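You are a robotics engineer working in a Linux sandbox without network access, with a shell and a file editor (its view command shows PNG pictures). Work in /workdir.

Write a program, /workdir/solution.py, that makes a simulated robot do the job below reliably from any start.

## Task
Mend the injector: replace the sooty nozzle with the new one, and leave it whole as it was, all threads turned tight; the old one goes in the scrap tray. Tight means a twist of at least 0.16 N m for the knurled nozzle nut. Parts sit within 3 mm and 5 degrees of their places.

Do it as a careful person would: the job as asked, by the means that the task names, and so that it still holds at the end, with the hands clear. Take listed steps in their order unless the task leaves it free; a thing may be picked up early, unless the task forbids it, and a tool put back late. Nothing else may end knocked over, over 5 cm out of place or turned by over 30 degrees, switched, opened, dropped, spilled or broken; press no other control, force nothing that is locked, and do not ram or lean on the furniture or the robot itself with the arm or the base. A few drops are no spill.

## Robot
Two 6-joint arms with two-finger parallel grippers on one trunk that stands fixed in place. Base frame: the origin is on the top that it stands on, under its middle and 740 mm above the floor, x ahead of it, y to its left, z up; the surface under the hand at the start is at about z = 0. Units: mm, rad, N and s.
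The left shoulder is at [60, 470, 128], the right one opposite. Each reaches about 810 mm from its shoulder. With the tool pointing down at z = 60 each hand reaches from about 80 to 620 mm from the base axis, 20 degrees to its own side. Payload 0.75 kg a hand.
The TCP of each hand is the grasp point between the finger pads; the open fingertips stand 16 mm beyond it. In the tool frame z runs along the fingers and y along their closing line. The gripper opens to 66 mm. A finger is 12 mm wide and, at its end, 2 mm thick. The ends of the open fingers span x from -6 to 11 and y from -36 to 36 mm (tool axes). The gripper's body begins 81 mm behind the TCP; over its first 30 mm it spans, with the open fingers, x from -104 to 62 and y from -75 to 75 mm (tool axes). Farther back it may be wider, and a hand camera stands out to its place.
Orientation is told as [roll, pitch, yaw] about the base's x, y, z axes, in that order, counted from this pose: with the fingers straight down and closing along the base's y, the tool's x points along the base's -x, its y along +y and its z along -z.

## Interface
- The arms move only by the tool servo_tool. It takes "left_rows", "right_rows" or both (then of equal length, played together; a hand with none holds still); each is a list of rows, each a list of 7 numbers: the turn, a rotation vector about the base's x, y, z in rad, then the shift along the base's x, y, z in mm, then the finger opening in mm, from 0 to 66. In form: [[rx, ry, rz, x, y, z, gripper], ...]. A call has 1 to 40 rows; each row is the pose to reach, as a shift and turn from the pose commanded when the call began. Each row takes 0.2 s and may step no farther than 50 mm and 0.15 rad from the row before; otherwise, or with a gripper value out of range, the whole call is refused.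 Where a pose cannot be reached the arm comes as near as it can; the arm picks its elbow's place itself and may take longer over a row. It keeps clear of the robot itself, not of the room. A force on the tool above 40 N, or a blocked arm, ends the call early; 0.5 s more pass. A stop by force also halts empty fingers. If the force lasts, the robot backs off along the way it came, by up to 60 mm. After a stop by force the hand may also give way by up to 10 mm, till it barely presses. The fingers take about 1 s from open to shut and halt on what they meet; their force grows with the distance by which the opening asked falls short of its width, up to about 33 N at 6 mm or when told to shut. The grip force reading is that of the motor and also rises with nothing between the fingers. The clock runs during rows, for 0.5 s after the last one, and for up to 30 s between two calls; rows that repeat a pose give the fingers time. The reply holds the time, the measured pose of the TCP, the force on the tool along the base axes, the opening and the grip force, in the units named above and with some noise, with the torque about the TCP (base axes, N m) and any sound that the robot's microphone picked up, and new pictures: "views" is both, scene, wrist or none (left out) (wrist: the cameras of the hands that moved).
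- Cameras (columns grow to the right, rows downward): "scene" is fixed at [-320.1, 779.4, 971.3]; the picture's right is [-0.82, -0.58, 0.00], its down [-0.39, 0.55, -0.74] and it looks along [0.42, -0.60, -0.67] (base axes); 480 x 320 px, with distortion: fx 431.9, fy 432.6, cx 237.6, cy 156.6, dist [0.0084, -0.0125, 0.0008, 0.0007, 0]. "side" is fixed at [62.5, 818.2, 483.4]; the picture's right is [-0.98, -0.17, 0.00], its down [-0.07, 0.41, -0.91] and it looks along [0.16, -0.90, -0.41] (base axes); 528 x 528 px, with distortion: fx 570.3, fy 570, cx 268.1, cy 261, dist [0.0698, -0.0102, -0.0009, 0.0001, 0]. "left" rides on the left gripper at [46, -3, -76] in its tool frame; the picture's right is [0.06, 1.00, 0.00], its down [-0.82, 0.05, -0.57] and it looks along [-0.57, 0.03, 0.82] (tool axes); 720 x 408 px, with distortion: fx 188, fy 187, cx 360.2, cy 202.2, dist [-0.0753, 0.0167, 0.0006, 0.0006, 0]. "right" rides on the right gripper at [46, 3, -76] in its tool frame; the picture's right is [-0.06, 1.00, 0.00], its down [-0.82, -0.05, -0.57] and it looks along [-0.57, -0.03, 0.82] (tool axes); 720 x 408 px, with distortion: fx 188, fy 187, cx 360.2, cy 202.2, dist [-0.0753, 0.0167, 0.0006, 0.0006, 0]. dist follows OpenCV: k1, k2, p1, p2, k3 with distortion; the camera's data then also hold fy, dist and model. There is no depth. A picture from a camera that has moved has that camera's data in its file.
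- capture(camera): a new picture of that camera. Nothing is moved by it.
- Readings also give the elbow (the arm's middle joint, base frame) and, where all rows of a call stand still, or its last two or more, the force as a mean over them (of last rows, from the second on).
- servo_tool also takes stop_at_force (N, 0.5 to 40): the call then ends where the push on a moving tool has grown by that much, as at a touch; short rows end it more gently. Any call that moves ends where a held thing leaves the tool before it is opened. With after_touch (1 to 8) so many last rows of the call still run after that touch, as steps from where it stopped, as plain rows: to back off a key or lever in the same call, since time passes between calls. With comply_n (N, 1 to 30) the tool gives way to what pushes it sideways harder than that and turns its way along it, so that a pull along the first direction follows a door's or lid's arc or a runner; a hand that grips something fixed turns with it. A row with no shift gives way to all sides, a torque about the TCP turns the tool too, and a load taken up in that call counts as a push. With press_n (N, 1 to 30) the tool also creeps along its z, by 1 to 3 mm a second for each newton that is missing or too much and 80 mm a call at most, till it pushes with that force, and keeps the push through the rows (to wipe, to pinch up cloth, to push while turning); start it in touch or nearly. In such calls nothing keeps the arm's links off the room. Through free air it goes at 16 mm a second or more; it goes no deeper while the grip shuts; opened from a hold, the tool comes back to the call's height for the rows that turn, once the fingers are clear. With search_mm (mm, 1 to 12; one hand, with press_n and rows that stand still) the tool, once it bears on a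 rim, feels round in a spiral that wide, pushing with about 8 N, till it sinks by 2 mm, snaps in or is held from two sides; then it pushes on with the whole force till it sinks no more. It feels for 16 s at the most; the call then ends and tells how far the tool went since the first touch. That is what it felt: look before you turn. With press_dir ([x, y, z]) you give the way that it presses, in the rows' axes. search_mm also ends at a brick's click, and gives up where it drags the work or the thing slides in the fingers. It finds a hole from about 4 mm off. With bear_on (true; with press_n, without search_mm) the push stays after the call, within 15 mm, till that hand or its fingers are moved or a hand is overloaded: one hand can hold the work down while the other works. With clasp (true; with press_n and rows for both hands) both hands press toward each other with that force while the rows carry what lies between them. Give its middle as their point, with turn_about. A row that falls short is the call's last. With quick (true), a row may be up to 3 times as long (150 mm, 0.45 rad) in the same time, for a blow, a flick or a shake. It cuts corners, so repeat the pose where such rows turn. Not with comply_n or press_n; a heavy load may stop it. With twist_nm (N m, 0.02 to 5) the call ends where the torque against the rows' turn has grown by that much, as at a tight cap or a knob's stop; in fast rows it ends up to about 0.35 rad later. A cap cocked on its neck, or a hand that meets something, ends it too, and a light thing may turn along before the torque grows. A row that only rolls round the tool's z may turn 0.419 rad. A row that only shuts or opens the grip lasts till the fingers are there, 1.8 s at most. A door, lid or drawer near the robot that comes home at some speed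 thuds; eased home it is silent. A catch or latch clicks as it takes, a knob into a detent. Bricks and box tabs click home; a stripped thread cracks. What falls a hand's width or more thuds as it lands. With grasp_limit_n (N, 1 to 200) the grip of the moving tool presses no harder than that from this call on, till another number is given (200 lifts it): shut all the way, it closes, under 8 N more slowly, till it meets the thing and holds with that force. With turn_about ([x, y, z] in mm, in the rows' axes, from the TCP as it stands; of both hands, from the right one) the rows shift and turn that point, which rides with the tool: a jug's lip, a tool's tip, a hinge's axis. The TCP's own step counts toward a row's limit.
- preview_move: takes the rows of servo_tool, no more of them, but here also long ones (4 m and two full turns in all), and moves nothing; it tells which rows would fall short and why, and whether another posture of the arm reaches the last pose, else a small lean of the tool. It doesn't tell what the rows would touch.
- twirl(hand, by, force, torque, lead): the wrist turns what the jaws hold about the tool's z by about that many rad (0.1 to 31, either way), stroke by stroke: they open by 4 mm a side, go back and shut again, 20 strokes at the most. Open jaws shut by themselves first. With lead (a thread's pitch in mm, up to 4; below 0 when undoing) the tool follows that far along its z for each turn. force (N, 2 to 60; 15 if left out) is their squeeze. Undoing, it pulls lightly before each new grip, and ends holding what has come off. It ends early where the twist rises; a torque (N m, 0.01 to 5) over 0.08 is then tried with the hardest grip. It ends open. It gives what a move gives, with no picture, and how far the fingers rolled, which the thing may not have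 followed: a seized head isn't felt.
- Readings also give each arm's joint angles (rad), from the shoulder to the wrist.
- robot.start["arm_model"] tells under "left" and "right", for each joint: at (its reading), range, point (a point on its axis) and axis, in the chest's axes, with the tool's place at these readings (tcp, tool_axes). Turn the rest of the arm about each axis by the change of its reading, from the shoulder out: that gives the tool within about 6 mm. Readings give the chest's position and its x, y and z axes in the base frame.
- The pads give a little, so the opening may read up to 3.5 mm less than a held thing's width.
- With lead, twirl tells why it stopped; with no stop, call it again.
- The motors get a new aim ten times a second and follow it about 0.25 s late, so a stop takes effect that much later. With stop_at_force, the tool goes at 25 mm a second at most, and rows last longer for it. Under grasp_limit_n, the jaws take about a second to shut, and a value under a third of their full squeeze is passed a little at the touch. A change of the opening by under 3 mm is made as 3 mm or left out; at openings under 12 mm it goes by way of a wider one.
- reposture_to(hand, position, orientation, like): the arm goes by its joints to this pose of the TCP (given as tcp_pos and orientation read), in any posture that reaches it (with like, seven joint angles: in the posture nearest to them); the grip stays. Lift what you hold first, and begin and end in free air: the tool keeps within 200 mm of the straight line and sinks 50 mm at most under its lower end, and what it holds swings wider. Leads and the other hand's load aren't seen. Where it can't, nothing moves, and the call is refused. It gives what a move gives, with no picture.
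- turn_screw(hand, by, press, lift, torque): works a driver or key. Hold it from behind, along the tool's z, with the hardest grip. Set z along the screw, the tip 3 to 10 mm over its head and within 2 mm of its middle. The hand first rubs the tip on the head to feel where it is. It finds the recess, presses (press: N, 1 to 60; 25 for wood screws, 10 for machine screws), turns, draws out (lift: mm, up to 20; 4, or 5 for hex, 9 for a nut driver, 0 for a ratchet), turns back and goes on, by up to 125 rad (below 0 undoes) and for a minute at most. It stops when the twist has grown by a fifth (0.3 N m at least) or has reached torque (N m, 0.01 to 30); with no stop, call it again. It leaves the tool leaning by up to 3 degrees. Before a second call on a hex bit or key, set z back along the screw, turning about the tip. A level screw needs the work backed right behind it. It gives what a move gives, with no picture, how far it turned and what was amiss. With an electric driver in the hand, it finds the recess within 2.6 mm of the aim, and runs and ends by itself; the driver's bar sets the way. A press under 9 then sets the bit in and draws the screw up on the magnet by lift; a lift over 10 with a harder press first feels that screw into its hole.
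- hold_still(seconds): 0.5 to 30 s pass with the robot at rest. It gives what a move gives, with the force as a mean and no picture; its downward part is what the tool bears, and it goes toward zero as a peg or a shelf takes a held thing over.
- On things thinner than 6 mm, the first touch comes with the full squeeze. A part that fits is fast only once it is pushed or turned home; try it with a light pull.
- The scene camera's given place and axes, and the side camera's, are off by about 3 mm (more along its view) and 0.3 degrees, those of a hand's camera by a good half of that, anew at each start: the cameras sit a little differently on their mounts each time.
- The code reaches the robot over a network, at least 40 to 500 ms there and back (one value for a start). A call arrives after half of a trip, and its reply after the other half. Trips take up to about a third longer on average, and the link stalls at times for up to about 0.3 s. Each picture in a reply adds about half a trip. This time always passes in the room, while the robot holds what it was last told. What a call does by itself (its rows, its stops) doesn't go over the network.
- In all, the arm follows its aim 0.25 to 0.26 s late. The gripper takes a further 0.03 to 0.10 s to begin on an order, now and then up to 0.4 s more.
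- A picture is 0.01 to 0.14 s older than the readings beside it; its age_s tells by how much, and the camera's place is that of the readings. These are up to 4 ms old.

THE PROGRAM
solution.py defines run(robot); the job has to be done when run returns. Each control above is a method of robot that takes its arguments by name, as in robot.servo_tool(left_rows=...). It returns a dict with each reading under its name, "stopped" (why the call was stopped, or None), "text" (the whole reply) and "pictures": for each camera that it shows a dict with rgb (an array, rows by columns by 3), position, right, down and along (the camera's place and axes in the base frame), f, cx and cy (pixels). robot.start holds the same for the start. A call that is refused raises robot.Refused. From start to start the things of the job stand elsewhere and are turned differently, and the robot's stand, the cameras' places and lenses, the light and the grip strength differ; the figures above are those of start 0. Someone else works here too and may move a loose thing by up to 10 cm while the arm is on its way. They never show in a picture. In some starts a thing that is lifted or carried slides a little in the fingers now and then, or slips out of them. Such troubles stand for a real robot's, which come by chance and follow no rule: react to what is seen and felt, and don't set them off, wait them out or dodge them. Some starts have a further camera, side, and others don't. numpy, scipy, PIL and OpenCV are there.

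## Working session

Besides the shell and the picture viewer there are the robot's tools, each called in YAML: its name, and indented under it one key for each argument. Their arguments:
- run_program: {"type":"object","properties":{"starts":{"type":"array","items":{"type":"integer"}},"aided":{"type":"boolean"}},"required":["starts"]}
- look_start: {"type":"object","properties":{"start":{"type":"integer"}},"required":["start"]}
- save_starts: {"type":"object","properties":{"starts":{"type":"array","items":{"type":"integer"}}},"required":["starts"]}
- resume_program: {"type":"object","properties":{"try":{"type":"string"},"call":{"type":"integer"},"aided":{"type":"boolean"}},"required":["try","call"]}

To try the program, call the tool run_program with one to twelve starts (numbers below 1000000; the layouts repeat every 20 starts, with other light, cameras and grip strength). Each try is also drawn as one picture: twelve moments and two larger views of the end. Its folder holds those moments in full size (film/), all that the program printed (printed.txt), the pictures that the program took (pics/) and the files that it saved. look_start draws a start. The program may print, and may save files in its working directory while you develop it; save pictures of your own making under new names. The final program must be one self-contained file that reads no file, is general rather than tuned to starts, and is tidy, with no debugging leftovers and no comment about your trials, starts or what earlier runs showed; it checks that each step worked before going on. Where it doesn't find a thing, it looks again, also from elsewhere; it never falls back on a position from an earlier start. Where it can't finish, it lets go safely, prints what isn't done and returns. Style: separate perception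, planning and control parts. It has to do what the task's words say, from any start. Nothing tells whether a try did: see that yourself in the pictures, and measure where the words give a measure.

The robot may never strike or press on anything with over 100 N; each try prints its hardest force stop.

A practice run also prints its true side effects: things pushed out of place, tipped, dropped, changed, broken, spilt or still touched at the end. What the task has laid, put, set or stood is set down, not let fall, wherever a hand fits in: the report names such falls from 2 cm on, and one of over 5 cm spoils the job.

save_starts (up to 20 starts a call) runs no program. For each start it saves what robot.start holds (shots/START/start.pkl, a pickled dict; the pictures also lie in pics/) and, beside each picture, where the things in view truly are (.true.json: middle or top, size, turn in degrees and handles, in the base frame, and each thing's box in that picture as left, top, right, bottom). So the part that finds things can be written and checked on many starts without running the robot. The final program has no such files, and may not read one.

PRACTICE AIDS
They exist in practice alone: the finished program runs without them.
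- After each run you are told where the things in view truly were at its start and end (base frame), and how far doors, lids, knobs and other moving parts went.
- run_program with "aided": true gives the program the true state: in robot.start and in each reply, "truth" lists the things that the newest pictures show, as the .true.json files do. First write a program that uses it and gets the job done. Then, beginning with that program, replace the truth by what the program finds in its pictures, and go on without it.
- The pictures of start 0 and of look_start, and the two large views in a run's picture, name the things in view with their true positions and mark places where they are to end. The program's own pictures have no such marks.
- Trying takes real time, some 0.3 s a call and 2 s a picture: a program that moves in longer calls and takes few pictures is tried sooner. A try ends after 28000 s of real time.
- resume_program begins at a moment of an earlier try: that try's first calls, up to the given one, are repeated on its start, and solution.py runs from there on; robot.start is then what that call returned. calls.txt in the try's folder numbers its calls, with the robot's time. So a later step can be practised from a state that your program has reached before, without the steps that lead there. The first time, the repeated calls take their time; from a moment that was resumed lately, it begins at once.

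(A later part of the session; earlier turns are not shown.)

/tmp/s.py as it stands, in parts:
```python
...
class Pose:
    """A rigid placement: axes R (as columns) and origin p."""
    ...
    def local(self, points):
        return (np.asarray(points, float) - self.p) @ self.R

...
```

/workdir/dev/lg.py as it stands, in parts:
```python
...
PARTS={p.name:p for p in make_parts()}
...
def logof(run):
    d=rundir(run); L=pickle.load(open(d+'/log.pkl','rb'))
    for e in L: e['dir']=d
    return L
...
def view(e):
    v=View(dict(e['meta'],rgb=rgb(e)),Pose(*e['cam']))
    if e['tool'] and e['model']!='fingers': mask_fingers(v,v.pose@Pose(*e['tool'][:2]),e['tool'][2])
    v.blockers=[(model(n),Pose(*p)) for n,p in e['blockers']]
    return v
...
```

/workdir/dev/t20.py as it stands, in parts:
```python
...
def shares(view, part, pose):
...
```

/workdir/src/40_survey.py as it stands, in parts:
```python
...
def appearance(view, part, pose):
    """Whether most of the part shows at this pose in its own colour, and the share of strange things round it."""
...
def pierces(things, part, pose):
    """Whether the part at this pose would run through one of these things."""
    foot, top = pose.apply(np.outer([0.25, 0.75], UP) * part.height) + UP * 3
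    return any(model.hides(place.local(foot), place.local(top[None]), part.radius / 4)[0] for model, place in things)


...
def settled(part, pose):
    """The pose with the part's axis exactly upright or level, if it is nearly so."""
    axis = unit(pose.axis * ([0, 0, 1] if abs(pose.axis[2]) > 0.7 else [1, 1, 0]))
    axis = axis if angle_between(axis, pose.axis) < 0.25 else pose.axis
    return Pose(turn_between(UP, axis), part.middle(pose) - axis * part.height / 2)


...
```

run_program:
  starts: [310,311,312,313,314,315,316,317]
  aided: true

```text
start 310: the program ran to its end; ended at 685 s after 498 calls; force stops 0; side effects: none; picture: runs/035_start310/film.png
truly, at the start (base frame, mm): new nozzle middle [214.0, -132.0, 27.0], turned 156.0 degrees; copper sealing sleeve middle [275.0, -50.0, 127.0], turned -90.0 degrees; knurled nozzle nut middle [275.0, -50.0, 97.0], turned -90.0 degrees; sooty nozzle middle [275.0, -50.0, 121.0], turned -90.0 degrees; scrap top [145.0, 88.0, 4.0], turned -123.0 degrees; scrap tray middle [145.0, 88.0, 13.0], turned -123.0 degrees; leaflet middle [609.0, -35.0, 133.0], turned -79.0 degrees
truly, at the end (base frame, mm): nozzle spacer middle [275.0, -50.0, 90.0], turned -90.0 degrees; new nozzle middle [275.0, -50.0, 121.0], turned -175.0 degrees; copper sealing sleeve middle [274.0, -51.0, 127.0], turned -101.0 degrees; knurled nozzle nut middle [275.0, -50.0, 97.0], turned -2.0 degrees; sooty nozzle middle [145.0, 88.0, 31.0], turned -14.0 degrees; scrap top [145.0, 88.0, 4.0], turned -123.0 degrees; pump vane middle [290.0, 493.0, 16.0], turned -90.0 degrees; drive gear middle [370.0, 514.0, 29.0], turned -90.0 degrees; pump vane middle [290.0, 531.0, 16.0], turned -90.0 degrees; brass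 thumb nut middle [220.0, 520.0, 8.0], turned -90.0 degrees; vane rack middle [290.0, 550.0, 6.0], turned -90.0 degrees; pump rotor middle [370.0, 586.0, 26.0], turned -90.0 degrees; shaft rack middle [370.0, 550.0, 13.0], turned -90.0 degrees
DROP new nozzle [247.9 -88.9 136.3]
While trying to put the new nozzle on: the new nozzle is not in the fingers.
DROP new nozzle [273.  -57.5 134.9]
While trying to put the new nozzle on: the new nozzle is not in the fingers.
The injector is mended, and the sooty nozzle is in the scrap tray.
time 685 calls 498 pics 99 cpu 78

start 311: the program ran to its end; ended at 504 s after 263 calls; force stops 0; side effects: ij worn on the floor; ij worn was dropped, not set down; picture: runs/035_start311/film.png
truly, at the start (base frame, mm): new nozzle middle [176.0, -174.0, 27.0], turned 115.0 degrees; copper sealing sleeve middle [225.0, -50.0, 127.0], turned -90.0 degrees; knurled nozzle nut middle [225.0, -50.0, 97.0], turned -90.0 degrees; sooty nozzle middle [225.0, -50.0, 121.0], turned -90.0 degrees; scrap top [253.0, 110.0, 4.0], turned -115.0 degrees; drive gear middle [320.0, 514.0, 29.0], turned -90.0 degrees; pump rotor middle [320.0, 586.0, 26.0], turned -90.0 degrees; leaflet middle [524.0, -161.0, 133.0], turned -81.0 degrees; shaft rack middle [320.0, 550.0, 13.0], turned -90.0 degrees; pump vane middle [240.0, 493.0, 16.0], turned -90.0 degrees; pump vane middle [240.0, 531.0, 16.0], turned -90.0 degrees; vane rack middle [240.0, 550.0, 6.0], turned -90.0 degrees; brass thumb nut middle [170.0, 520.0, 8.0], turned -90.0 degrees; leaflet middle [529.0, 750.0, 133.0], turned -90.0 degrees; scrap tray middle [253.0, 110.0, 13.0], turned -115.0 degrees; feed pump block middle [250.0, 750.0, 41.0], turned -90.0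 degrees
truly, at the end (base frame, mm): nozzle spacer middle [225.0, -50.0, 90.0], turned -90.0 degrees; new nozzle middle [176.0, -174.0, 27.0], turned 115.0 degrees; copper sealing sleeve middle [352.0, -73.0, 6.0], turned 44.0 degrees; knurled nozzle nut middle [308.0, -175.0, 24.0], turned -15.0 degrees; scrap top [253.0, 110.0, 4.0], turned -115.0 degrees; pump vane middle [240.0, 493.0, 16.0], turned -90.0 degrees; drive gear middle [320.0, 514.0, 29.0], turned -90.0 degrees; pump vane middle [240.0, 531.0, 16.0], turned -90.0 degrees; brass thumb nut middle [170.0, 520.0, 8.0], turned -90.0 degrees; vane rack middle [240.0, 550.0, 6.0], turned -90.0 degrees; pump rotor middle [320.0, 586.0, 26.0], turned -90.0 degrees; shaft rack middle [320.0, 550.0, 13.0], turned -90.0 degrees; leaflet middle [525.0, -161.0, 133.0], turned -81.0 degrees; scrap tray middle [253.0, 110.0, 13.0], turned -115.0 degrees
DROP sooty nozzle [271.2  29.3 122.3]
While trying to put the sooty nozzle in the scrap tray: the sooty nozzle is not in the fingers.
Stopped, as the sooty nozzle was not found. Not done: find the sooty nozzle; look the injector over; put the sooty nozzle in the scrap tray; put the new nozzle on; put the nut on; turn the nut tight; put the sleeve on.
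time 503 calls 263 pics 69 cpu 82

start 312: the program ran to its end; ended at 860 s after 557 calls; force stops 0; side effects: none; picture: runs/035_start312/film.png
truly, at the start (base frame, mm): new nozzle middle [275.0, -280.0, 27.0], turned -144.0 degrees; copper sealing sleeve middle [225.0, -50.0, 127.0], turned -90.0 degrees; knurled nozzle nut middle [225.0, -50.0, 97.0], turned -90.0 degrees; sooty nozzle middle [225.0, -50.0, 121.0], turned -90.0 degrees; scrap top [155.0, 80.0, 4.0], turned -66.0 degrees; leaflet middle [448.0, -138.0, 133.0], turned -102.0 degrees; drive gear middle [320.0, 514.0, 29.0], turned -90.0 degrees; pump rotor middle [320.0, 586.0, 26.0], turned -90.0 degrees; pump vane middle [240.0, 493.0, 16.0], turned -90.0 degrees; pump vane middle [240.0, 531.0, 16.0], turned -90.0 degrees; shaft rack middle [320.0, 550.0, 13.0], turned -90.0 degrees; vane rack middle [240.0, 550.0, 6.0], turned -90.0 degrees; brass thumb nut middle [170.0, 520.0, 8.0], turned -90.0 degrees; feed pump block middle [250.0, 750.0, 41.0], turned -90.0 degrees; scrap tray middle [155.0, 80.0, 13.0], turned -66.0 degrees; leaflet middle [528.0, 750.0, 133.0], turned -90.0 degrees
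truly, at the end (base frame, mm): new nozzle middle [225.0, -50.0, 121.0], turned 83.0 degrees; copper sealing sleeve middle [224.0, -50.0, 127.0], turned 102.0 degrees; knurled nozzle nut middle [225.0, -50.0, 97.0], turned -2.0 degrees; sooty nozzle middle [155.0, 81.0, 31.0], turned -122.0 degrees; scrap top [155.0, 80.0, 4.0], turned -66.0 degrees; drive gear middle [320.0, 514.0, 29.0], turned -90.0 degrees; pump vane middle [240.0, 493.0, 16.0], turned -90.0 degrees; pump vane middle [240.0, 531.0, 16.0], turned -90.0 degrees; brass thumb nut middle [170.0, 520.0, 8.0], turned -90.0 degrees; vane rack middle [240.0, 550.0, 6.0], turned -90.0 degrees; shaft rack middle [320.0, 550.0, 13.0], turned -90.0 degrees; pump rotor middle [320.0, 586.0, 26.0], turned -90.0 degrees; leaflet middle [448.0, -138.0, 133.0], turned -102.0 degrees
DROP sleeve [ 224.9 -169.4  109.8]
While trying to take the sleeve off: the sleeve is not in the fingers.
DROP sleeve [ 169.9 -114.5   93.1]
While trying to put the sleeve on: the sleeve is not in the fingers.
The injector is mended, and the sooty nozzle is in the scrap tray.
time 860 calls 557 pics 106 cpu 89

start 313: the program ran to its end; ended at 1010 s after 616 calls; force stops 0; side effects: none; picture: runs/035_start313/film.png
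truly, at the start (base frame, mm): new nozzle middle [122.0, -178.0, 27.0], turned 74.0 degrees; copper sealing sleeve middle [225.0, 0.0, 127.0], turned -90.0 degrees; knurled nozzle nut middle [225.0, 0.0, 97.0], turned -90.0 degrees; sooty nozzle middle [225.0, 0.0, 121.0], turned -90.0 degrees; scrap top [152.0, 194.0, 4.0], turned -89.0 degrees; scrap tray middle [152.0, 194.0, 13.0], turned -89.0 degrees; leaflet middle [544.0, 17.0, 133.0], turned -98.0 degrees
truly, at the end (base frame, mm): nozzle spacer middle [225.0, 0.0, 90.0], turned -90.0 degrees; new nozzle middle [224.0, 0.0, 121.0], turned 62.0 degrees; copper sealing sleeve middle [224.0, 0.0, 127.0], turned -86.0 degrees; knurled nozzle nut middle [225.0, 0.0, 97.0], turned -21.0 degrees; sooty nozzle middle [152.0, 191.0, 31.0], turned -25.0 degrees; scrap top [153.0, 193.0, 4.0], turned -89.0 degrees; drive gear middle [320.0, 564.0, 29.0], turned -90.0 degrees; brass thumb nut middle [170.0, 570.0, 8.0], turned -90.0 degrees; shaft rack middle [320.0, 600.0, 13.0], turned -90.0 degrees; vane rack middle [240.0, 600.0, 6.0], turned -90.0 degrees; pump rotor middle [320.0, 636.0, 26.0], turned -90.0 degrees; scrap tray middle [153.0, 193.0, 13.0], turned -89.0 degrees
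While trying to put the nut on: the nut is not in the fingers.
While trying to put the nut on: the nut is not in the fingers.
DROP nut [311.   57.3 155.6]
While trying to put the nut on: the nut is not in the fingers.
The injector is mended, and the sooty nozzle is in the scrap tray.
time 1010 calls 616 pics 129 cpu 133

start 314: the program ran to its end; ended at 635 s after 441 calls; force stops 0; side effects: none; picture: runs/035_start314/film.png
truly, at the start (base frame, mm): new nozzle middle [171.0, -118.0, 27.0], turned -123.0 degrees; copper sealing sleeve middle [175.0, 50.0, 127.0], turned -90.0 degrees; knurled nozzle nut middle [175.0, 50.0, 97.0], turned -90.0 degrees; sooty nozzle middle [175.0, 50.0, 121.0], turned -90.0 degrees; scrap top [147.0, 225.0, 4.0], turned -66.0 degrees; leaflet middle [465.0, 37.0, 133.0], turned -107.0 degrees; scrap tray middle [147.0, 225.0, 13.0], turned -66.0 degrees; drive gear middle [270.0, 614.0, 29.0], turned -90.0 degrees; pump vane middle [190.0, 593.0, 16.0], turned -90.0 degrees
truly, at the end (base frame, mm): new nozzle middle [175.0, 50.0, 121.0], turned -114.0 degrees; copper sealing sleeve middle [174.0, 51.0, 127.0], turned -89.0 degrees; knurled nozzle nut middle [175.0, 50.0, 97.0], turned 11.0 degrees; sooty nozzle middle [147.0, 225.0, 31.0], turned -157.0 degrees; scrap top [148.0, 225.0, 4.0], turned -66.0 degrees; scrap tray middle [148.0, 225.0, 13.0], turned -66.0 degrees
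DROP sleeve [290.2  79.5 124.7]
While trying to take the sleeve off: the sleeve is not in the fingers.
The injector is mended, and the sooty nozzle is in the scrap tray.
time 635 calls 441 pics 78 cpu 65

start 315: the program ran to its end; ended at 849 s after 545 calls; force stops 0; side effects: none; picture: runs/035_start315/film.png
truly, at the start (base frame, mm): new nozzle middle [353.0, 42.0, 27.0], turned 177.0 degrees; copper sealing sleeve middle [275.0, 0.0, 127.0], turned -90.0 degrees; knurled nozzle nut middle [275.0, 0.0, 97.0], turned -90.0 degrees; sooty nozzle middle [275.0, 0.0, 121.0], turned -90.0 degrees; scrap top [244.0, 166.0, 4.0], turned -121.0 degrees; scrap tray middle [244.0, 166.0, 13.0], turned -121.0 degrees; leaflet middle [540.0, -93.0, 133.0], turned -74.0 degrees
truly, at the end (base frame, mm): nozzle spacer middle [275.0, 0.0, 90.0], turned -92.0 degrees; new nozzle middle [275.0, 0.0, 121.0], turned -106.0 degrees; copper sealing sleeve middle [274.0, 0.0, 127.0], turned -97.0 degrees; knurled nozzle nut middle [275.0, 0.0, 97.0], turned 93.0 degrees; sooty nozzle middle [243.0, 166.0, 14.0], turned -111.0 degrees; scrap top [241.0, 170.0, 4.0], turned -122.0 degrees; pump vane middle [290.0, 543.0, 16.0], turned -90.0 degrees; drive gear middle [370.0, 564.0, 29.0], turned -90.0 degrees; brass thumb nut middle [220.0, 570.0, 8.0], turned -90.0 degrees; pump vane middle [290.0, 581.0, 16.0], turned -90.0 degrees; vane rack middle [290.0, 600.0, 6.0], turned -90.0 degrees; scrap tray middle [241.0, 170.0, 13.0], turned -122.0 degrees; shaft rack middle [370.0, 600.0, 13.0], turned -90.0 degrees; pump rotor middle [370.0, 636.0, 26.0], turned -90.0 degrees
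DROP sooty nozzle [272.9  99.3 113.1]
While trying to put the sooty nozzle in the scrap tray: the sooty nozzle is not in the fingers.
The injector is mended, and the sooty nozzle is in the scrap tray.
time 849 calls 545 pics 87 cpu 84

start 316: the program ran to its end; ended at 1017 s after 605 calls; force stops 0; side effects: ij worn was dropped, not set down; picture: runs/035_start316/film.png
truly, at the start (base frame, mm): new nozzle middle [359.0, -47.0, 27.0], turned -107.0 degrees; copper sealing sleeve middle [275.0, -50.0, 127.0], turned -90.0 degrees; knurled nozzle nut middle [275.0, -50.0, 97.0], turned -90.0 degrees; sooty nozzle middle [275.0, -50.0, 121.0], turned -90.0 degrees; scrap top [172.0, 56.0, 4.0], turned -59.0 degrees; scrap tray middle [172.0, 56.0, 13.0], turned -59.0 degrees; leaflet middle [530.0, 52.0, 133.0], turned -95.0 degrees
truly, at the end (base frame, mm): nozzle spacer middle [275.0, -50.0, 90.0], turned -90.0 degrees; new nozzle middle [275.0, -50.0, 121.0], turned 104.0 degrees; copper sealing sleeve middle [276.0, -51.0, 127.0], turned -93.0 degrees; knurled nozzle nut middle [275.0, -50.0, 97.0], turned -2.0 degrees; sooty nozzle middle [174.0, 56.0, 31.0], turned -95.0 degrees; scrap top [172.0, 56.0, 4.0], turned -59.0 degrees; pump vane middle [290.0, 493.0, 16.0], turned -90.0 degrees; drive gear middle [370.0, 514.0, 29.0], turned -90.0 degrees; pump vane middle [290.0, 531.0, 16.0], turned -90.0 degrees; brass thumb nut middle [220.0, 520.0, 8.0], turned -90.0 degrees; vane rack middle [290.0, 550.0, 6.0], turned -90.0 degrees; pump rotor middle [370.0, 586.0, 26.0], turned -90.0 degrees; shaft rack middle [370.0, 550.0, 13.0], turned -90.0 degrees
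DROP sooty nozzle [184.1  53.1  42.8]
While trying to put the sooty nozzle in the scrap tray: the sooty nozzle is not in the fingers.
DROP new nozzle [343.3 -49.5 135. ]
While trying to put the new nozzle on: the new nozzle is not in the fingers.
While trying to put the new nozzle on: something is in the way of the fingers at the new nozzle.
While trying to put the new nozzle on: something is in the way of the fingers at the new nozzle.
While trying to put the new nozzle on: something is in the way of the fingers at the new nozzle.
The injector is mended, and the sooty nozzle is in the scrap tray.
time 1017 calls 605 pics 106 cpu 165

start 317: the program ran to its end; ended at 272 s after 129 calls; force stops 0; side effects: none; picture: runs/035_start317/film.png
truly, at the start (base frame, mm): new nozzle middle [218.0, 105.0, 27.0], turned 82.0 degrees; copper sealing sleeve middle [275.0, 50.0, 127.0], turned -90.0 degrees; knurled nozzle nut middle [275.0, 50.0, 97.0], turned -90.0 degrees; sooty nozzle middle [275.0, 50.0, 121.0], turned -90.0 degrees; scrap top [268.0, 283.0, 4.0], turned -60.0 degrees; scrap tray middle [268.0, 283.0, 13.0], turned -60.0 degrees; drive gear middle [370.0, 614.0, 29.0], turned -90.0 degrees; pump vane middle [290.0, 593.0, 16.0], turned -90.0 degrees; pump vane middle [290.0, 631.0, 16.0], turned -90.0 degrees; leaflet middle [586.0, 7.0, 133.0], turned -105.0 degrees; brass thumb nut middle [220.0, 620.0, 8.0], turned -90.0 degrees; shaft rack middle [370.0, 650.0, 13.0], turned -90.0 degrees
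truly, at the end (base frame, mm): new nozzle middle [218.0, 105.0, 27.0], turned 82.0 degrees; copper sealing sleeve middle [335.0, 66.0, 6.0], turned 160.0 degrees; knurled nozzle nut middle [275.0, 50.0, 97.0], turned -90.0 degrees; sooty nozzle middle [275.0, 50.0, 121.0], turned -90.0 degrees; scrap top [268.0, 283.0, 4.0], turned -60.0 degrees; scrap tray middle [268.0, 283.0, 13.0], turned -60.0 degrees; drive gear middle [370.0, 614.0, 29.0], turned -90.0 degrees; brass thumb nut middle [220.0, 620.0, 8.0], turned -90.0 degrees; vane rack middle [290.0, 650.0, 6.0], turned -90.0 degrees; shaft rack middle [370.0, 650.0, 13.0], turned -90.0 degrees; pump rotor middle [370.0, 686.0, 26.0], turned -90.0 degrees
DROP sleeve [326.6  41.2 173.6]
While trying to take the sleeve off: the sleeve is not in the fingers.
Stopped, as the sleeve was not found. Not done: find the sleeve; look the injector over; take the nut off; put the sooty nozzle in the scrap tray; put the spacer on; put the new nozzle on; put the nut on; turn the nut tight; put the sleeve on.
time 272 calls 129 pics 50 cpu 89
```

```bash
cd /workdir; cat dev/tr.sh; grep -n "DROP" runs/035_start317/trace.txt; awk 'f{print} /DROP/{f=1}' runs/035_start317/trace.txt | grep -v -e true_mount -e fingers | cut -c1-170 | head -90
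```

```text
#!/bin/bash
# tr.sh RUN from to
sed 's/  */ /g' runs/$1/trace.txt | awk -v a=${2:-0} -v b=${3:-99999} '$1>=a && $1<=b' | grep -v "${4:-true_on\|< settle\|< roll\|< travel\|< grasp}" | cut -c1-${5:-150}
46:   72 c36      DROP sleeve [326.6  41.2 173.6]
   76 c38   > recover sleeve
   76 c38    > find sleeve 
   76 c38     > overview left 
   79 c39      < travel 1 calls None p [269.9  37.8 203.5] q6 1.11 miss [-0.1  2.9  1.8] [0.2 0.2 0.2] F [10.1, -19.3, 4.9] gap 66.1
   79 c40      #337 true_on vise sup 0.92 n 159 d [-0.5 -0.2  0.1] [-0.   0.1 -0. ] 
   81 c41      < travel 1 calls None p [209.6  42.1 215.4] q6 1.16 miss [-1.4 -1.4 -0.3] [-0.1  0.1 -0.3] F [7.5, -15.0, 3.5] gap 66.1
   81 c42      #339 true_on vise sup 0.94 n 173 d [-0.5 -1.1 -0.3] [-0.2  0.2 -0. ] 
   84 c43      < travel 1 calls None p [330.5  40.6 216.3] q6 1.10 miss [ 1.1  0.1 -1.2] [0.  0.  0.1] F [-7.7, 16.4, -7.2] gap 66.1
   84 c44      #341 true_on vise sup 0.98 n 57 d [-0.   1.5  0.4] [ 0.3  0.  -0. ] 
   86 c45      < travel 1 calls None p [381.7  40.6 240.2] q6 1.13 miss [-0.1  0.1 -0.8] [ 0.4 -0.2  0.1] F [-2.6, 5.3, -0.7] gap 66.1
   86 c46      #343 true_on vise sup 0.00 n 0 d [0. 0. 0.] [0. 0. 0.] 
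   86 c48     > hover sleeve [340.9  61.9   0. ]
  102 c50      < travel 2 calls None p [347.3  63.3  53. ] q6 0.95 miss [-0.7 -0.3 -1. ] [ 0.1  0.1 -0.1] F [3.1, -3.2, 5.6] gap 66.1
  102 c51      #633 true_on vise sup 0.87 n 119 d [2.2 0.8 0.6] [-0.2 -0.1  0.3] 
  102 c51     #643 identify sleeve sup 0.82 n 109 d [ 0.   0.  -0.2] [ 0.  -0.1 -0. ] foot [341.2  62.1  -0.5] err [ 0.6 -1.3 -0.5] tilt 0.1/180
  102 c51     > hover sleeve [249.5 214.7   0. ]
  113 c54      < travel 3 calls None p [250.5 212.6  52.2] q6 -0.11 miss [ 0.3 -0.1  1.3] [-0.3  0.   0.2] F [0.9, -2.4, 6.2] gap 66.1
  113 c55      #645 true_on vise sup 0.86 n 132 d [ 1.3  0.  -0.4] [ 0.1 -0.1  0.1] 
  113 c55     #671 identify sleeve sup 0.42 n 44 d [-0.1 -0.  -0.1] [ 0.  -0.   0.3] foot [250.7 220.   10.4] err [-84.3 158.9   4.4] tilt 90.0/180
  113 c55     > hover sleeve [514.6 248.7   0. ]
  124 c58      < travel 3 calls None p [514.3 251.9  53.7] q6 2.36 miss [-0.5 -0.9 -0.2] [ 0.2  0.2 -0.4] F [2.9, -1.6, 5.3] gap 66.1
  124 c59      #673 true_on vise sup 0.00 n 0 d [0. 0. 0.] [0. 0. 0.] 
  124 c59     #683 identify sleeve sup 0.01 n 113 d [0.1 0.2 0. ] [-0.  0.  0.] foot [521.9 256.5   0.1] err [181.3 193.    0.1] tilt 0.0/180
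  124 c59     > overview left 
  132 c61      < travel 2 calls None p [221.1   0.7 206.9] q6 1.24 miss [-1.2 -0.7 -1.6] [0.1 0.2 0.1] F [0.8, -0.1, -4.8] gap 66.1
  132 c62      #685 true_on vise sup 0.93 n 155 d [-0.7 -0.4 -0.6] [-0.1  0.2 -0.1] 
  135 c63      < travel 1 calls None p [157.6   0.2 212.8] q6 1.30 miss [ 0.6 -0.2  2.3] [-0.3 -0.3 -0. ] F [0.4, 1.1, 2.0] gap 66.1
  135 c64      #687 true_on vise sup 0.91 n 164 d [-0.5 -0.7 -0.2] [-0.1  0.1 -0. ] 
  138 c65      < travel 1 calls None p [280.4  -1.5 216.4] q6 1.20 miss [ 1.2  1.6 -1.4] [ 0.3 -0.3  0.5] F [1.0, -3.7, -3.0] gap 66.1
  138 c66      #689 true_on vise sup 0.91 n 147 d [-0.7  0.7  0.2] [ 0.2  0.2 -0.1] 
  140 c67      < travel 1 calls None p [331.3   0.5 236.3] q6 1.21 miss [ 0.2 -0.4  3. ] [ 0.  -0.5 -0.2] F [5.6, -17.7, 4.6] gap 66.1
  140 c68      #691 true_on vise sup 0.00 n 0 d [0. 0. 0.] [0. 0. 0.] 
  140 c70     > hover sleeve [341.3  62.6   0. ]
  158 c72      < travel 2 calls None p [347.3  63.8  52. ] q6 0.95 miss [-0.3 -0.3  0. ] [-0.  -0.1 -0.1] F [4.1, -3.4, 4.8] gap 66.1
  158 c73      #1044 true_on vise sup 0.91 n 115 d [1.4 0.4 0.9] [-0.  -0.   0.3] 
  158 c73     #1054 identify sleeve sup 0.83 n 107 d [ 0.   0.  -0.3] [-0.  0.  0.] foot [341.2  62.1  -0.7] err [ 0.6 -1.4 -0.7] tilt 0.0/180
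  158 c73     > hover sleeve [250.1 225.4   0. ]
  168 c76      < travel 3 calls None p [251.7 224.   53.2] q6 0.04 miss [-0.1 -0.5  0.3] [-0.1 -0.   0.2] F [2.4, -1.4, 5.8] gap 66.1
  168 c77      #1056 true_on vise sup 0.91 n 63 d [0.4 0.3 0. ] [ 0. -0.  0.] 
  168 c77     #1082 identify sleeve sup 0.54 n 45 d [1.6 0.6 2.9] [-3.1  4.   3.3] foot [270.6 220.1  21.9] err [-67.6 151.6  18. ] tilt 69.4/180
  168 c77     > hover sleeve [269.1 208.    0. ]
  174 c80      < travel 3 calls None p [271.6 206.   54. ] q6 0.02 miss [-0.9  0.1 -0.5] [0.  0.1 0.1] F [2.0, -3.1, 6.0] gap 66.1
  174 c81      #1084 true_on vise sup 0.88 n 49 d [0.2 0.  0. ] [ 0. -0.  0.] 
  174 c81     #1110 identify sleeve sup 0.56 n 46 d [2.6 3.1 4.3] [ 3.7 -0.9 -1.7] foot [281.3 207.7  21.4] err [-61.7 149.3  13.3] tilt 110.3/180
  174 c81     > overview left 
  181 c83      < travel 2 calls None p [209.6 170.3 204.6] q6 1.11 miss [ 0.3 -0.3  0.7] [ 0.2 -0.3 -0.2] F [-0.2, 0.6, -7.4] gap 66.1
  181 c84      #1112 true_on vise sup 0.86 n 102 d [-1.5  0.4 -1.4] [0.1 0.3 0. ] 
  183 c85      < travel 1 calls None p [148.6 169.6 215.7] q6 1.10 miss [-0.4  0.4 -0.6] [-0.1  0.   0.1] F [-7.2, 10.0, -5.8] gap 66.1
  183 c86      #1114 true_on vise sup 0.92 n 76 d [-0.5 -0.4 -0.2] [-0.   0.1 -0.1] 
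  186 c87      < travel 1 calls None p [271.6 170.9 214.3] q6 1.16 miss [ 0.  -0.8  0.7] [ 0.1 -0.3 -0.3] F [4.9, -12.0, 3.9] gap 66.1
  186 c88      #1116 true_on vise sup 0.92 n 147 d [-1.   0.  -0.8] [0.1 0.2 0. ] 
  188 c89      < travel 1 calls None p [320.1 168.5 239. ] q6 1.22 miss [1.5 1.5 0.4] [-0.2 -0.2  0.3] F [-4.9, 10.1, -4.5] gap 66.1
  188 c90      #1118 true_on vise sup 0.00 n 0 d [0. 0. 0.] [0. 0. 0.] 
  188 c92     > hover sleeve [244.1 237.1   0. ]
  205 c94      < travel 2 calls None p [245.7 235.2  54.2] q6 0.03 miss [-0.  -0.  -0.7] [-0.3 -0.2 -0. ] F [1.8, -2.2, 6.1] gap 66.1
  205 c95      #1435 true_on vise sup 0.89 n 69 d [ 0.4  0.5 -0.2] [ 0.1 -0.   0.1] 
  205 c95     #1461 identify sleeve sup 0.41 n 42 d [-1.   0.1 -0.6] [ 0.  -0.1 -0. ] foot [235.7 245.6   8.5] err [-99.6 185.    2.5] tilt 89.9/180
  205 c95     > hover sleeve [320.5 321.1   0. ]
  212 c98      < travel 3 calls None p [321.4 318.4  53.5] q6 -0.53 miss [ 0.3  0.5 -0. ] [-0.  -0.5  0. ] F [1.4, -0.8, 6.4] gap 66.1
  212 c99      #1463 true_on vise sup 1.00 n 12 d [ 0.2 -0.1  0.3] [-0.1 -0.   0. ] 
  212 c99     #1489 identify sleeve sup 0.68 n 89 d [ 0.1 -0.1  0. ] [-0.   0.1 -0.2] foot [307.3 308.   12.8] err [-28.  247.4   6.8] tilt 90.1/180
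  219 c101    < travel 2 calls None p [248.7 400.6 321.3] q6 0.36 miss [ 1.3 -0.6 -1.3] [ 0.2  0.5 -0.1] F [0.7, -1.9, -8.2] gap 66.1
  219 c101    > overview right 
  224 c102     < travel 1 calls None p [252.    6.6 193.2] q6 -1.19 miss [ 0.9 -0.5 12.1] [ 1.4 -0.4 -0.1] F [-8.3, -22.0, -7.5] gap 66.1
  224 c103     #1491 true_on vise sup 0.92 n 157 d [-5.3  2.2 -0.9] [0.1 0.7 0.2] 
  226 c104     < travel 1 calls None p [193.5   5.5 214.4] q6 -1.27 miss [-2.3  0.6  0.7] [0.3 0.2 0.2] F [-3.7, -8.2, -9.2] gap 66.1
  226 c105     #1493 true_on vise sup 0.93 n 155 d [-0.7 -2.  -0.4] [-0.3  0.2 -0.1] 
  229 c106     < travel 1 calls None p [312.7   6.4 219.1] q6 -1.14 miss [ 2.  -0.3 -4. ] [-0.2 -0.2  0. ] F [-1.5, -5.9, -4.0] gap 66.1
  229 c107     #1495 true_on vise sup 0.90 n 72 d [0.1 1.6 0.9] [ 0.2 -0.1  0.2] 
  231 c108     < travel 1 calls None p [364.6   6.9 233.5] q6 -1.13 miss [-0.  -0.8  5.9] [ 0.3 -0.2 -0.1] F [8.1, 23.3, 8.9] gap 66.1
  231 c109     #1497 true_on vise sup 0.00 n 0 d [0. 0. 0.] [0. 0. 0.] 
  231 c109    > overview right 
  235 c110     < travel 1 calls None p [ 209.2 -169.1  209.7] q6 -1.10 miss [ 0.8 -0.9 -4.4] [-1.1  0.4 -0.1] F [5.1, 11.8, 5.5] gap 66.1
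  235 c111     #1499 true_on vise sup 0.92 n 104 d [1.4 0.3 1. ] [-0.1 -0.4  0.2] 
  237 c112     < travel 1 calls None p [ 148.8 -171.2  212.9] q6 -1.09 miss [-0.5  1.2  2.2] [ 0.4  0.  -0.3] F [-4.4, -9.7, -7.3] gap 66.1
  237 c113     #1501 true_on vise sup 0.00 n 0 d [0. 0. 0.] [0. 0. 0.] 
  239 c114     < travel 1 calls None p [ 270.9 -171.4  215.1] q6 -1.15 miss [ 0.8  1.4 -0.1] [ 0.4 -0.   0.3] F [0.1, -0.8, -3.9] gap 66.1
  239 c115     #1503 true_on vise sup 0.90 n 132 d [-0.7 -0.4 -0.8] [-0.2  0.   0. ] 
  242 c116     < travel 1 calls None p [ 321.5 -169.5  237.8] q6 -1.22 miss [ 0.2 -0.5  1.6] [ 0.2 -0.2  0.1] F [-3.4, -7.3, -2.2] gap 66.1
  242 c117     #1505 true_on vise sup 0.00 n 0 d [0. 0. 0.] [0. 0. 0.] 
  242 c119    > hover sleeve [266.7 207.    0. ]
  254 c120     < travel 1 calls None p [ 248.1 -400.1  321.7] q6 -0.35 miss [ 1.9  0.1 -1.7] [-0.3  0.6 -0.1] F [-0.4, 1.7, -9.1] gap 66.1
  259 c122     < travel 2 calls None p [268.7 205.7  53.2] q6 0.03 miss [-0.4 -0.6  0.3] [-0.  -0.   0.2] F [2.8, -2.2, 5.8] gap 66.1
  259 c123     #1741 true_on vise sup 0.89 n 54 d [ 0.6  0.5 -0.1] [ 0.  -0.   0.1] 
  259 c123    #1767 identify sleeve sup 0.46 n 37 d [ 0.2 -0.  -0.2] [0. 0. 0.] foot [275.4 210.5  -0.3] err [-65.2 147.1  -0.3] tilt 0.0/180
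  259 c123    > hover sleeve [235.5 250.3   0. ]
  266 c126     < travel 3 calls None p [236.8 248.8  52.8] q6 0.03 miss [ 0.3 -0.3  0.7] [0.2 0.2 0.2] F [3.1, -1.1, 6.4] gap 66.1
  266 c127     #1769 true_on vise sup 0.88 n 78 d [ 0.3  0.3 -0.3] [ 0.1 -0.   0. ] 
  266 c127    #1795 identify sleeve sup 0.18 n 68 d [0.1 0.1 0. ] [ 0. -0.  0.] foot [239.  259.8  -0.1] err [-101.6  196.3   -0.1] tilt 0.0/180
  266 c127    !! find Trouble('the sleeve was not found')
```

```bash
cd /workdir; grep -n "DROP\|in the way" runs/035_start316/trace.txt; awk 'f>1{print} /DROP/{f++}' runs/035_start316/trace.txt | grep -v -e true_mount -e "fingers " -e true_on | cut -c1-190 | head -100
```

```text
140:  293 c176     DROP sooty nozzle [184.1  53.1  42.8]
181:  367 c217     DROP new nozzle [343.3 -49.5 135. ]
216:  473 c259    !! pick Mishap('something is in the way of the fingers at the new nozzle')
230:  524 c279    !! pick Mishap('something is in the way of the fingers at the new nozzle')
244:  571 c297    !! pick Mishap('something is in the way of the fingers at the new nozzle')
  369 c218     !! travel Mishap('the new nozzle is not in the fingers')
  370 c219  > recover new nozzle
  370 c219   > find new nozzle 
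  370 c219    > overview right 
  377 c220     < travel 1 calls None p [268.5 -49.1 207.8] q6 -1.11 miss [ 1.4 -0.5 -2.5] [-0.3  0.2 -0.1] F [9.5, 18.2, 5.5] gap 66.0
  379 c222     < travel 1 calls None p [207.9 -48.2 218. ] q6 -1.15 miss [ 0.3 -1.4 -2.9] [-0.4  0.3 -0.1] F [-6.5, -12.1, -6.6] gap 66.0
  382 c224     < travel 1 calls None p [330.5 -51.5 210.2] q6 -1.10 miss [1.1 2.  4.8] [ 0.6 -0.9  0.3] F [-1.2, -1.3, 1.1] gap 66.0
  384 c226     < travel 1 calls None p [381.2 -49.4 245.7] q6 -1.13 miss [ 0.4 -0.1 -6.3] [-0.2  0.5 -0.2] F [-0.5, -2.4, -5.2] gap 66.0
  384 c229    > hover new nozzle [334.4 -70.7   0. ]
  404 c231     < travel 2 calls None p [336.  -71.4  85.4] q6 -1.31 miss [0.2 0.  0.6] [ 0.2 -0.  -0. ] F [0.0, -1.9, 3.1] gap 66.0
  404 c232    #1067 identify new nozzle sup 0.64 n 43 d [0.3 1.  0.1] [-0.  -0.  -1.3] foot [296.8 -46.8   9.6] err [-17.6  15.5  -0.4] tilt 90.0/90
  404 c232    > hover new nozzle [345.6 -52.4   0. ]
  418 c235     < travel 3 calls None p [344.4 -52.8  86.8] q6 1.99 miss [-0.8  0.7 -0.8] [ 0.1  0.1 -0. ] F [3.4, 3.4, 5.4] gap 66.0
  418 c236    #1079 identify new nozzle sup 0.76 n 125 d [ 0. -0.  0.] [-0.  0. -0.] foot [350.9 -47.3   9.5] err [-0.4 -1.  -0.5] tilt 90.0/90
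  418 c236   < find 17 calls None (array([350.9, -47.3,   9.5]), array([-0.4, -0.9,  0. ]), [334.0, -68.0, 10.0])
  418 c236  > check_injector
  418 c236   > hover spacer [281.2 -52.7  83.3]
  427 c239    < travel 3 calls None p [281.4 -51.8 132.4] q6 -0.03 miss [ 1.1  1.3 -0.1] [-0.1 -0.  -0. ] F [-1.4, -1.6, 2.1] gap 66.0
  427 c240  > carry new nozzle cost 714 right open 66 ENDWISE lean 20 goal [ 376.5 -115.1    9.5] [-0.3 -1.   0. ]
  427 c240   > pick new nozzle cost 999 right open 66 ENDWISE lean 20 goal [ 376.5 -115.1    9.5] [-0.3 -1.   0. ]
  455 c243    < travel 3 calls None p [340.4 -73.   61.1] q6 1.98 miss [0.2 0.8 0.7] [-0.  -0.  -0.4] F [3.7, 4.5, 5.1] gap 66.0
  455 c244    #1085 spot new nozzle sup 0.72 n 129 d [-0.4  0.3 -0.3] [ 0.  -0.   0.6] foot [350.6 -47.    9.3] err [-0.5 -0.8 -0.7] tilt 90.0/90
  466 c253    < slide 9 calls 0.30 p [339.9 -72.3  29.8] q6 2.00 miss [ 0.6  0.3 -0.3] [ 0.1  0.1 -0.1] F [-1.3, -1.5, 2.2] gap 66.0
  466 c254    #1088 spot new nozzle sup 0.67 n 129 d [-0.8  0.  -0.7] [-0.   0.   0.1] foot [349.8 -46.9   8.6] err [-1.3 -0.8 -1.4] tilt 90.0/90
  473 c259    < slide 5 calls 6.22 p [340.6 -72.6  25.1] q6 2.01 miss [-0.9  0.5 -6.2] [-0.1  0.   0.1] F [2.0, -0.5, 14.9] gap 66.0
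  473 c259  > check_injector
  473 c259   > hover spacer [281.2 -52.7  83.2]
  482 c262    < travel 3 calls None p [282.6 -51.8 132.7] q6 -0.03 miss [-0.2  1.3 -0.5] [-0.  0. -0.] F [0.6, 3.9, 4.8] gap 66.0
  482 c263  > carry new nozzle cost 744 right open 66 ENDWISE lean 20 goal [ 376.5 -115.1    9.5] [-0.3 -1.   0. ]
  482 c263   > pick new nozzle cost 999 right open 66 ENDWISE lean 20 goal [ 376.5 -115.1    9.5] [-0.3 -1.   0. ]
  510 c266    < travel 3 calls None p [340.3 -71.6  61.7] q6 1.98 miss [-0.5 -0.5 -0.8] [-0.  -0.  -0.2] F [2.0, 2.7, 5.5] gap 66.0
  510 c267    #1094 spot new nozzle sup 0.76 n 131 d [ 0.3  0.2 -0.2] [ 0.  -0.  -0.1] foot [350.1 -46.7   8.4] err [-1.  -0.5 -1.6] tilt 90.0/90
  518 c273    < slide 6 calls -0.33 p [340.2 -71.5  28.4] q6 2.00 miss [-0.2 -0.4  0.3] [-0.1  0.2  0.4] F [3.0, 4.5, 4.8] gap 66.0
  518 c274    #1097 spot new nozzle sup 0.68 n 129 d [-0.3 -0.3  0.2] [ 0.  -0.   0.1] foot [349.8 -47.    8.6] err [-1.2 -0.9 -1.4] tilt 90.0/90
  524 c279    < slide 5 calls 6.69 p [340.7 -71.7  25.6] q6 2.01 miss [-1.  -0.5 -6.7] [-0.6  0.5  0.7] F [4.7, 1.4, 17.2] gap 66.0
  524 c279  > check_injector
  524 c279   > hover spacer [281.2 -52.7  83.2]
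  533 c282    < travel 3 calls None p [281.8 -50.9 130.7] q6 -0.04 miss [0.7 0.3 1.5] [0.  0.1 0.1] F [-0.7, -2.8, 1.6] gap 66.0
  533 c283  > carry new nozzle cost 750 right open 33 lean 37 goal [ 369.5 -141.2    0. ] [0. 0. 1.]
  533 c283   > pick new nozzle cost 750 right open 33 lean 37 goal [ 369.5 -141.2    0. ] [0. 0. 1.]
  560 c286    < travel 3 calls None p [338.6 -84.4  55.3] q6 1.19 miss [-1.8  0.6  3.7] [ 0.1 -0.2  0.3] F [0.4, 1.3, 4.2] gap 32.9
  560 c287    #1102 spot new nozzle sup 0.54 n 163 d [ 0.8 -0.6  1.5] [ 0.  -0.  -0.2] foot [350.7 -47.6  10.1] err [-0.5 -1.4  0.1] tilt 90.0/90
  565 c291    < slide 4 calls 0.57 p [336.8 -84.3  29.1] q6 1.32 miss [ 0.8 -0.1 -0.6] [ 0.  -0.3 -0.1] F [2.6, 1.7, 3.8] gap 32.9
  565 c292    #1104 spot new nozzle sup 0.49 n 153 d [ 0.1  0.2 -0.7] [-0.1  0.   0.1] foot [350.8 -47.4   9.4] err [-0.3 -1.3 -0.6] tilt 89.9/90
  571 c297    < slide 5 calls 4.86 p [338.7 -83.6  22.6] q6 1.39 miss [-1.  -0.7 -4.9] [-0.5  0.1  0.2] F [-4.6, -9.0, 15.0] gap 32.2
  571 c297  > check_injector
  571 c297   > hover spacer [281.2 -52.7  83.2]
  578 c300    < travel 3 calls None p [282.1 -49.7 135.1] q6 -0.03 miss [ 0.3 -0.8 -2.9] [-0.   0.3 -0.2] F [9.0, 15.7, 2.3] gap 66.0
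  578 c301  > carry new nozzle cost 754 right open 21 lean 37 goal [ 369.5 -141.2    0. ] [0. 0. 1.]
  578 c301   > pick new nozzle cost 999 right open 21 lean 37 goal [ 369.5 -141.2    0. ] [0. 0. 1.]
  605 c304    < travel 3 calls None p [338.3 -85.8  58. ] q6 1.18 miss [-0.6  1.6  1.8] [ 0.2 -0.3  0.3] F [-0.1, -0.2, 3.9] gap 21.2
  605 c305    #1109 spot new nozzle sup 0.56 n 164 d [-0.2  0.   0.6] [ 0.  -0.   0.1] foot [350.6 -47.4  10. ] err [-0.5 -1.2 -0. ] tilt 90.0/90
  611 c309    < slide 4 calls -0.96 p [336.1 -85.1  27.4] q6 1.33 miss [1.5 1.  1. ] [ 0.3 -0.3 -0.4] F [-2.0, -0.9, 3.6] gap 21.2
  611 c310    #1111 spot new nozzle sup 0.48 n 131 d [ 0.5 -0.  -1. ] [-0.1  0.  -0.7] foot [351.1 -47.4   9. ] err [-0.3 -1.2 -1. ] tilt 89.9/90
  617 c315    < slide 5 calls 3.10 p [339.  -83.9  20.5] q6 1.39 miss [-1.4 -0.2 -3.1] [-0.5  0.3  0.3] F [-6.6, -11.7, 17.7] gap 20.2
  629 c325    < settle 10 calls None p [338.5 -84.1  20.8] q6 1.37 miss [-0.9  0.  -0.3] [-0.1 -0.2 -0.5] F [-0.7, -0.7, 8.9] gap 21.4
  629 c326    #1113 spot new nozzle sup 0.57 n 145 d [ 0.1  0.4 -0.1] [-0.2  0.1  0. ] foot [351.2 -47.1   8.9] err [-0.2 -0.8 -1. ] tilt 89.8/90
  631 c327    < grasp 1 calls None p [338.7 -86.3  18.6] q6 1.35  F [-0.5, -3.7, 10.5] gap 8.3
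  631 c327    > lift right
  633 c329    #1115 true_hold new nozzle sup 0.54 n 47 d [ 1.  -0.6  3. ] [ 2.  -0.9 -0.8] foot [345.7 -48.2  48.4] err [-0.4 -2.1 -0.3] tilt 91.3/92
  633 c329   > place right [ 369.5 -141.2    0. ]
  633 c329    > bring right [ 369.5 -141.2    0. ] 34.00
  645 c332     < travel 3 calls None p [ 370.  -152.6   69.9] q6 -1.07 miss [-0.5  0.6  2.7] [ 0.2 -0.1 -0.1] F [0.4, -0.1, 3.7] gap 8.3
  646 c334    #1117 true_hold new nozzle sup 0.65 n 49 d [-0.  -2.6 -1.9] [-3.1  0.1  0. ] foot [ 369.5 -140.3   31.8] err [-1.5 -2.  -2.2] tilt 0.9/1
  646 c334    < settle 0 calls None p [ 369.5 -151.6   72.5] q6 -1.08 miss [-0.  -0.9  2.2] [ 0.9 -0.1  0.3] F [11.4, 4.8, -5.4] gap 8.3
  649 c336    #1119 true_hold new nozzle sup 0.68 n 49 d [-0.1 -2.5 -2.1] [-3.2  0.1  0. ] foot [ 369.  -140.9    7.1] err [-1.9 -1.7 -2.9] tilt 0.8/1
  649 c336    < settle 0 calls None p [ 369.2 -152.4   47.8] q6 -0.97 miss [ 0.4 -0.3  1.9] [ 0.7 -0.3  0.3] F [1.2, -0.8, 4.7] gap 8.3
  652 c338    < slide 2 calls 0.49 p [ 369.6 -152.3   38. ] q6 -0.90 miss [-0.1 -1.2 -0.5] [-0.3 -0.1  0.4] F [0.3, -2.2, 6.9] gap 8.3
  652 c339    #1121 true_hold new nozzle sup 0.72 n 50 d [-0.  -2.5 -2.4] [-3.5  0.  -0. ] foot [ 369.4 -139.9   -2.7] err [-2.7 -1.  -2.7] tilt 0.0/0
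  652 c339    > release right
  654 c340     < roll 1 calls 1.00 p [ 369.5 -151.6   38.2] q6 -0.91  F [0.7, -1.5, 0.2] gap 8.3
  658 c343    #1123 spot new nozzle sup 0.45 n 141 d [-0.2  0.3 -0.5] [-0.   0.1  0. ] foot [ 369.2 -139.5   -0.5] err [-2.8 -1.7 -0.5] tilt 0.1/0
  658 c343  > carry new nozzle cost 16 right open 21 lean -0 goal [281.1 -52.8  94. ] [0. 0. 1.]
  658 c343   > pick new nozzle cost 16 right open 21 lean -0 goal [281.1 -52.8  94. ] [0. 0. 1.]
  670 c346    < travel 3 calls None p [ 371.4 -138.4   87.3] q6 0.24 miss [-1.2  0.6 -1.8] [-0.4 -0.1  0. ] F [2.1, 2.2, 5.4] gap 21.2
  670 c347    #1125 spot new nozzle sup 0.61 n 141 d [ 0.7  0.1 -0.3] [-0.  0. -0.] foot [ 369.9 -139.4   -0.8] err [-2.1 -1.6 -0.8] tilt 0.0/0
  673 c349    #1127 spot new nozzle sup 0.71 n 147 d [-0.   0.1 -0.2] [-0.   0.1  0. ] foot [ 369.9 -139.3   -1. ] err [-2.1 -1.5 -1. ] tilt 0.1/0
  676 c351    < slide 2 calls -3.10 p [ 370.6 -137.9   39.9] q6 0.23 miss [0.3 0.3 3.1] [ 0.  -0.1 -0. ] F [-3.6, -4.3, 1.8] gap 21.2
  680 c355    < settle 4 calls None p [ 371.2 -137.5   42.4] q6 0.23 miss [-0.2 -0.   0.6] [-0.2  0.1  0.2] F [6.4, 7.4, -1.8] gap 21.2
  680 c356    #1129 spot new nozzle sup 0.71 n 145 d [-0.3  0.1 -0.2] [-0.  0.  0.] foot [ 369.7 -139.2   -1.2] err [-2.4 -1.4 -1.2] tilt 0.0/0
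  682 c357    < grasp 1 calls None p [ 371.8 -138.6   42.8] q6 0.23  F [5.0, 6.1, -0.8] gap 8.3
  682 c357    > lift right
  684 c359    #1131 true_hold new nozzle sup 0.71 n 95 d [-0.   0.1 -0.3] [-0.4  0.4 -0. ] foot [ 370.7 -140.1   39.8] err [-1.3 -1.  -1.2] tilt 0.6/0
  684 c359   > place right [281.1 -52.8  94. ]
  684 c359    > bring right [281.1 -52.8  94. ] 32.00
  692 c362     < travel 3 calls None p [282.3 -51.8 169.3] q6 0.08 miss [-0.7  0.4  0.5] [ 0.3  0.3 -0.2] F [2.3, 2.3, 5.4] gap 8.3
  693 c364    #1133 true_hold new nozzle sup 0.59 n 95 d [ 0.   0.1 -0.3] [-0.1  0.1  0. ] foot [280.2 -53.3 125.4] err [ 0.2  1.5 -1.6] tilt 0.2/0
  696 c366    < settle 2 calls None p [282.3 -50.9 168.5] q6 0.07 miss [-0.4 -0.2  1.2] [ 0.2 -0.1  0. ] F [9.8, 16.5, 3.7] gap 8.3
  698 c368    #1135 true_hold new nozzle sup 0.63 n 96 d [ 0.   0.1 -0.3] [-0.1  0.1 -0. ] foot [280.6 -53.4 113.9] err [ 0.6  0.5 -1.1] tilt 0.2/0
  701 c370    < settle 2 calls None p [281.1 -51.7 157.8] q6 0.07 miss [ 0.5  0.5 -0.1] [ 0.   0.2 -0. ] F [9.5, 17.0, 2.5] gap 8.3
  702 c372    #1137 true_hold new nozzle sup 0.64 n 96 d [ 0.1  0.1 -0.3] [-0.2  0.1 -0. ] foot [280.5 -52.2 105.4] err [ 0.3  0.5 -1.6] tilt 0.2/0
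  713 c381    < settle 9 calls None p [281.3 -51.  148.7] q6 0.07 miss [ 0.5 -0.5  0.1] [-0.1 -0.1 -0.1] F [5.9, 11.7, -1.0] gap 8.3
  718 c385    < slide 4 calls 1.50 p [282.3 -50.7 136.3] q6 0.07 miss [-0.6 -0.6 -1.5] [-0.1  0.   0.2] F [4.9, 5.9, 11.4] gap 8.3
  718 c386    #1139 true_hold new nozzle sup 0.67 n 78 d [ 0.1  0.1 -0.1] [-0.   0.1  0. ] foot [281.7 -52.1  92.8] err [ 0.6  0.6 -1.2] tilt 0.3/0
  718 c386    > release right
  720 c387     < roll 1 calls 1.00 p [281.8 -50.2 136.5] q6 0.07  F [2.0, 1.5, -1.2] gap 8.3
  724 c390  > carry nut cost 0 right open 53 lean -0 goal [281.1 -52.8  79. ] [0. 0. 1.]
  724 c390   > pick nut cost 999 right open 53 lean -0 goal [281.1 -52.8  79. ] [0. 0. 1.]
  731 c393    < travel 3 calls None p [ 172.2 -115.9   78.9] q6 -0.03 miss [-0.3  0.9  0.9] [ 0.1 -0.1 -0.1] F [-0.1, 2.0, 4.8] gap 53.1
  731 c394    #1143 spot nut sup 0.71 n 133 d [ 0.2  0.1 -0.2] [ 0.  -0.2  0. ] foot [ 172.2 -115.    -0.4] err [-1.   2.8 -0.4] tilt 0.2/0
```

```bash
cd /workdir/dev; cat > t25.py <<'E'
from t20 import *
L=logof('035_start317')
for i in (643,1054):
    e=L[i]; q=PARTS[e['model']]; P=settled(q,Pose(*e['fit'])); v=view(e)
    print(P.p,pierces(v.blockers,q,P),appearance(v,q,P),shares(v,q,P),[ (n,Pose(*p).local(P.p)) for n,p in e['blockers'] if n=='vise'])
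E
python3 t25.py; python3 lg.py 035_start317 r643,f643 2 480
```

```text
[228.65 -47.41   0.  ] [139.97 130.37  -0.  ] [141.69 128.47   3.63] [ 229.3  -171.83   -0.91]
[341.19  62.13  -0.47] False (np.False_, np.float64(0.0)) [1.   0.11 0.   0.   0.36 0.08] [('vise', array([60.21, 16.19, -0.47]))]
[341.2   62.1   -0.74] False (np.False_, np.float64(0.0)) [1.   0.09 0.   0.   0.38 0.07] [('vise', array([60.22, 16.17, -0.74]))]Traceback (most recent call last):
  File "/workdir/dev/lg.py", line 44, in <module>
    sheet(ims,int(sys.argv[3]) if len(sys.argv)>3 else 4,labels=labels)
    ~~~~~^^^^^^^^^^^^^^^^^^^^^^^^^^^^^^^^^^^^^^^^^^^^^^^^^^^^^^^^^^^^^^
  File "/workdir/dev/lib.py", line 24, in sheet
    cv2.imwrite(path,np.vstack([np.hstack(ims[i:i+cols]) for i in range(0,len(ims),cols)]))
                                ~~~~~~~~~^^^^^^^^^^^^^^^
    return _nx.concatenate(arrs, 1, dtype=dtype, casting=casting)
           ~~~~~~~~~~~~~~~^^^^^^^^^^^^^^^^^^^^^^^^^^^^^^^^^^^^^^^
ValueError: all the input array dimensions except for the concatenation axis must match exactly, but along dimension 0, the array at index 0 has size 480 and the array at index 1 has size 408
```

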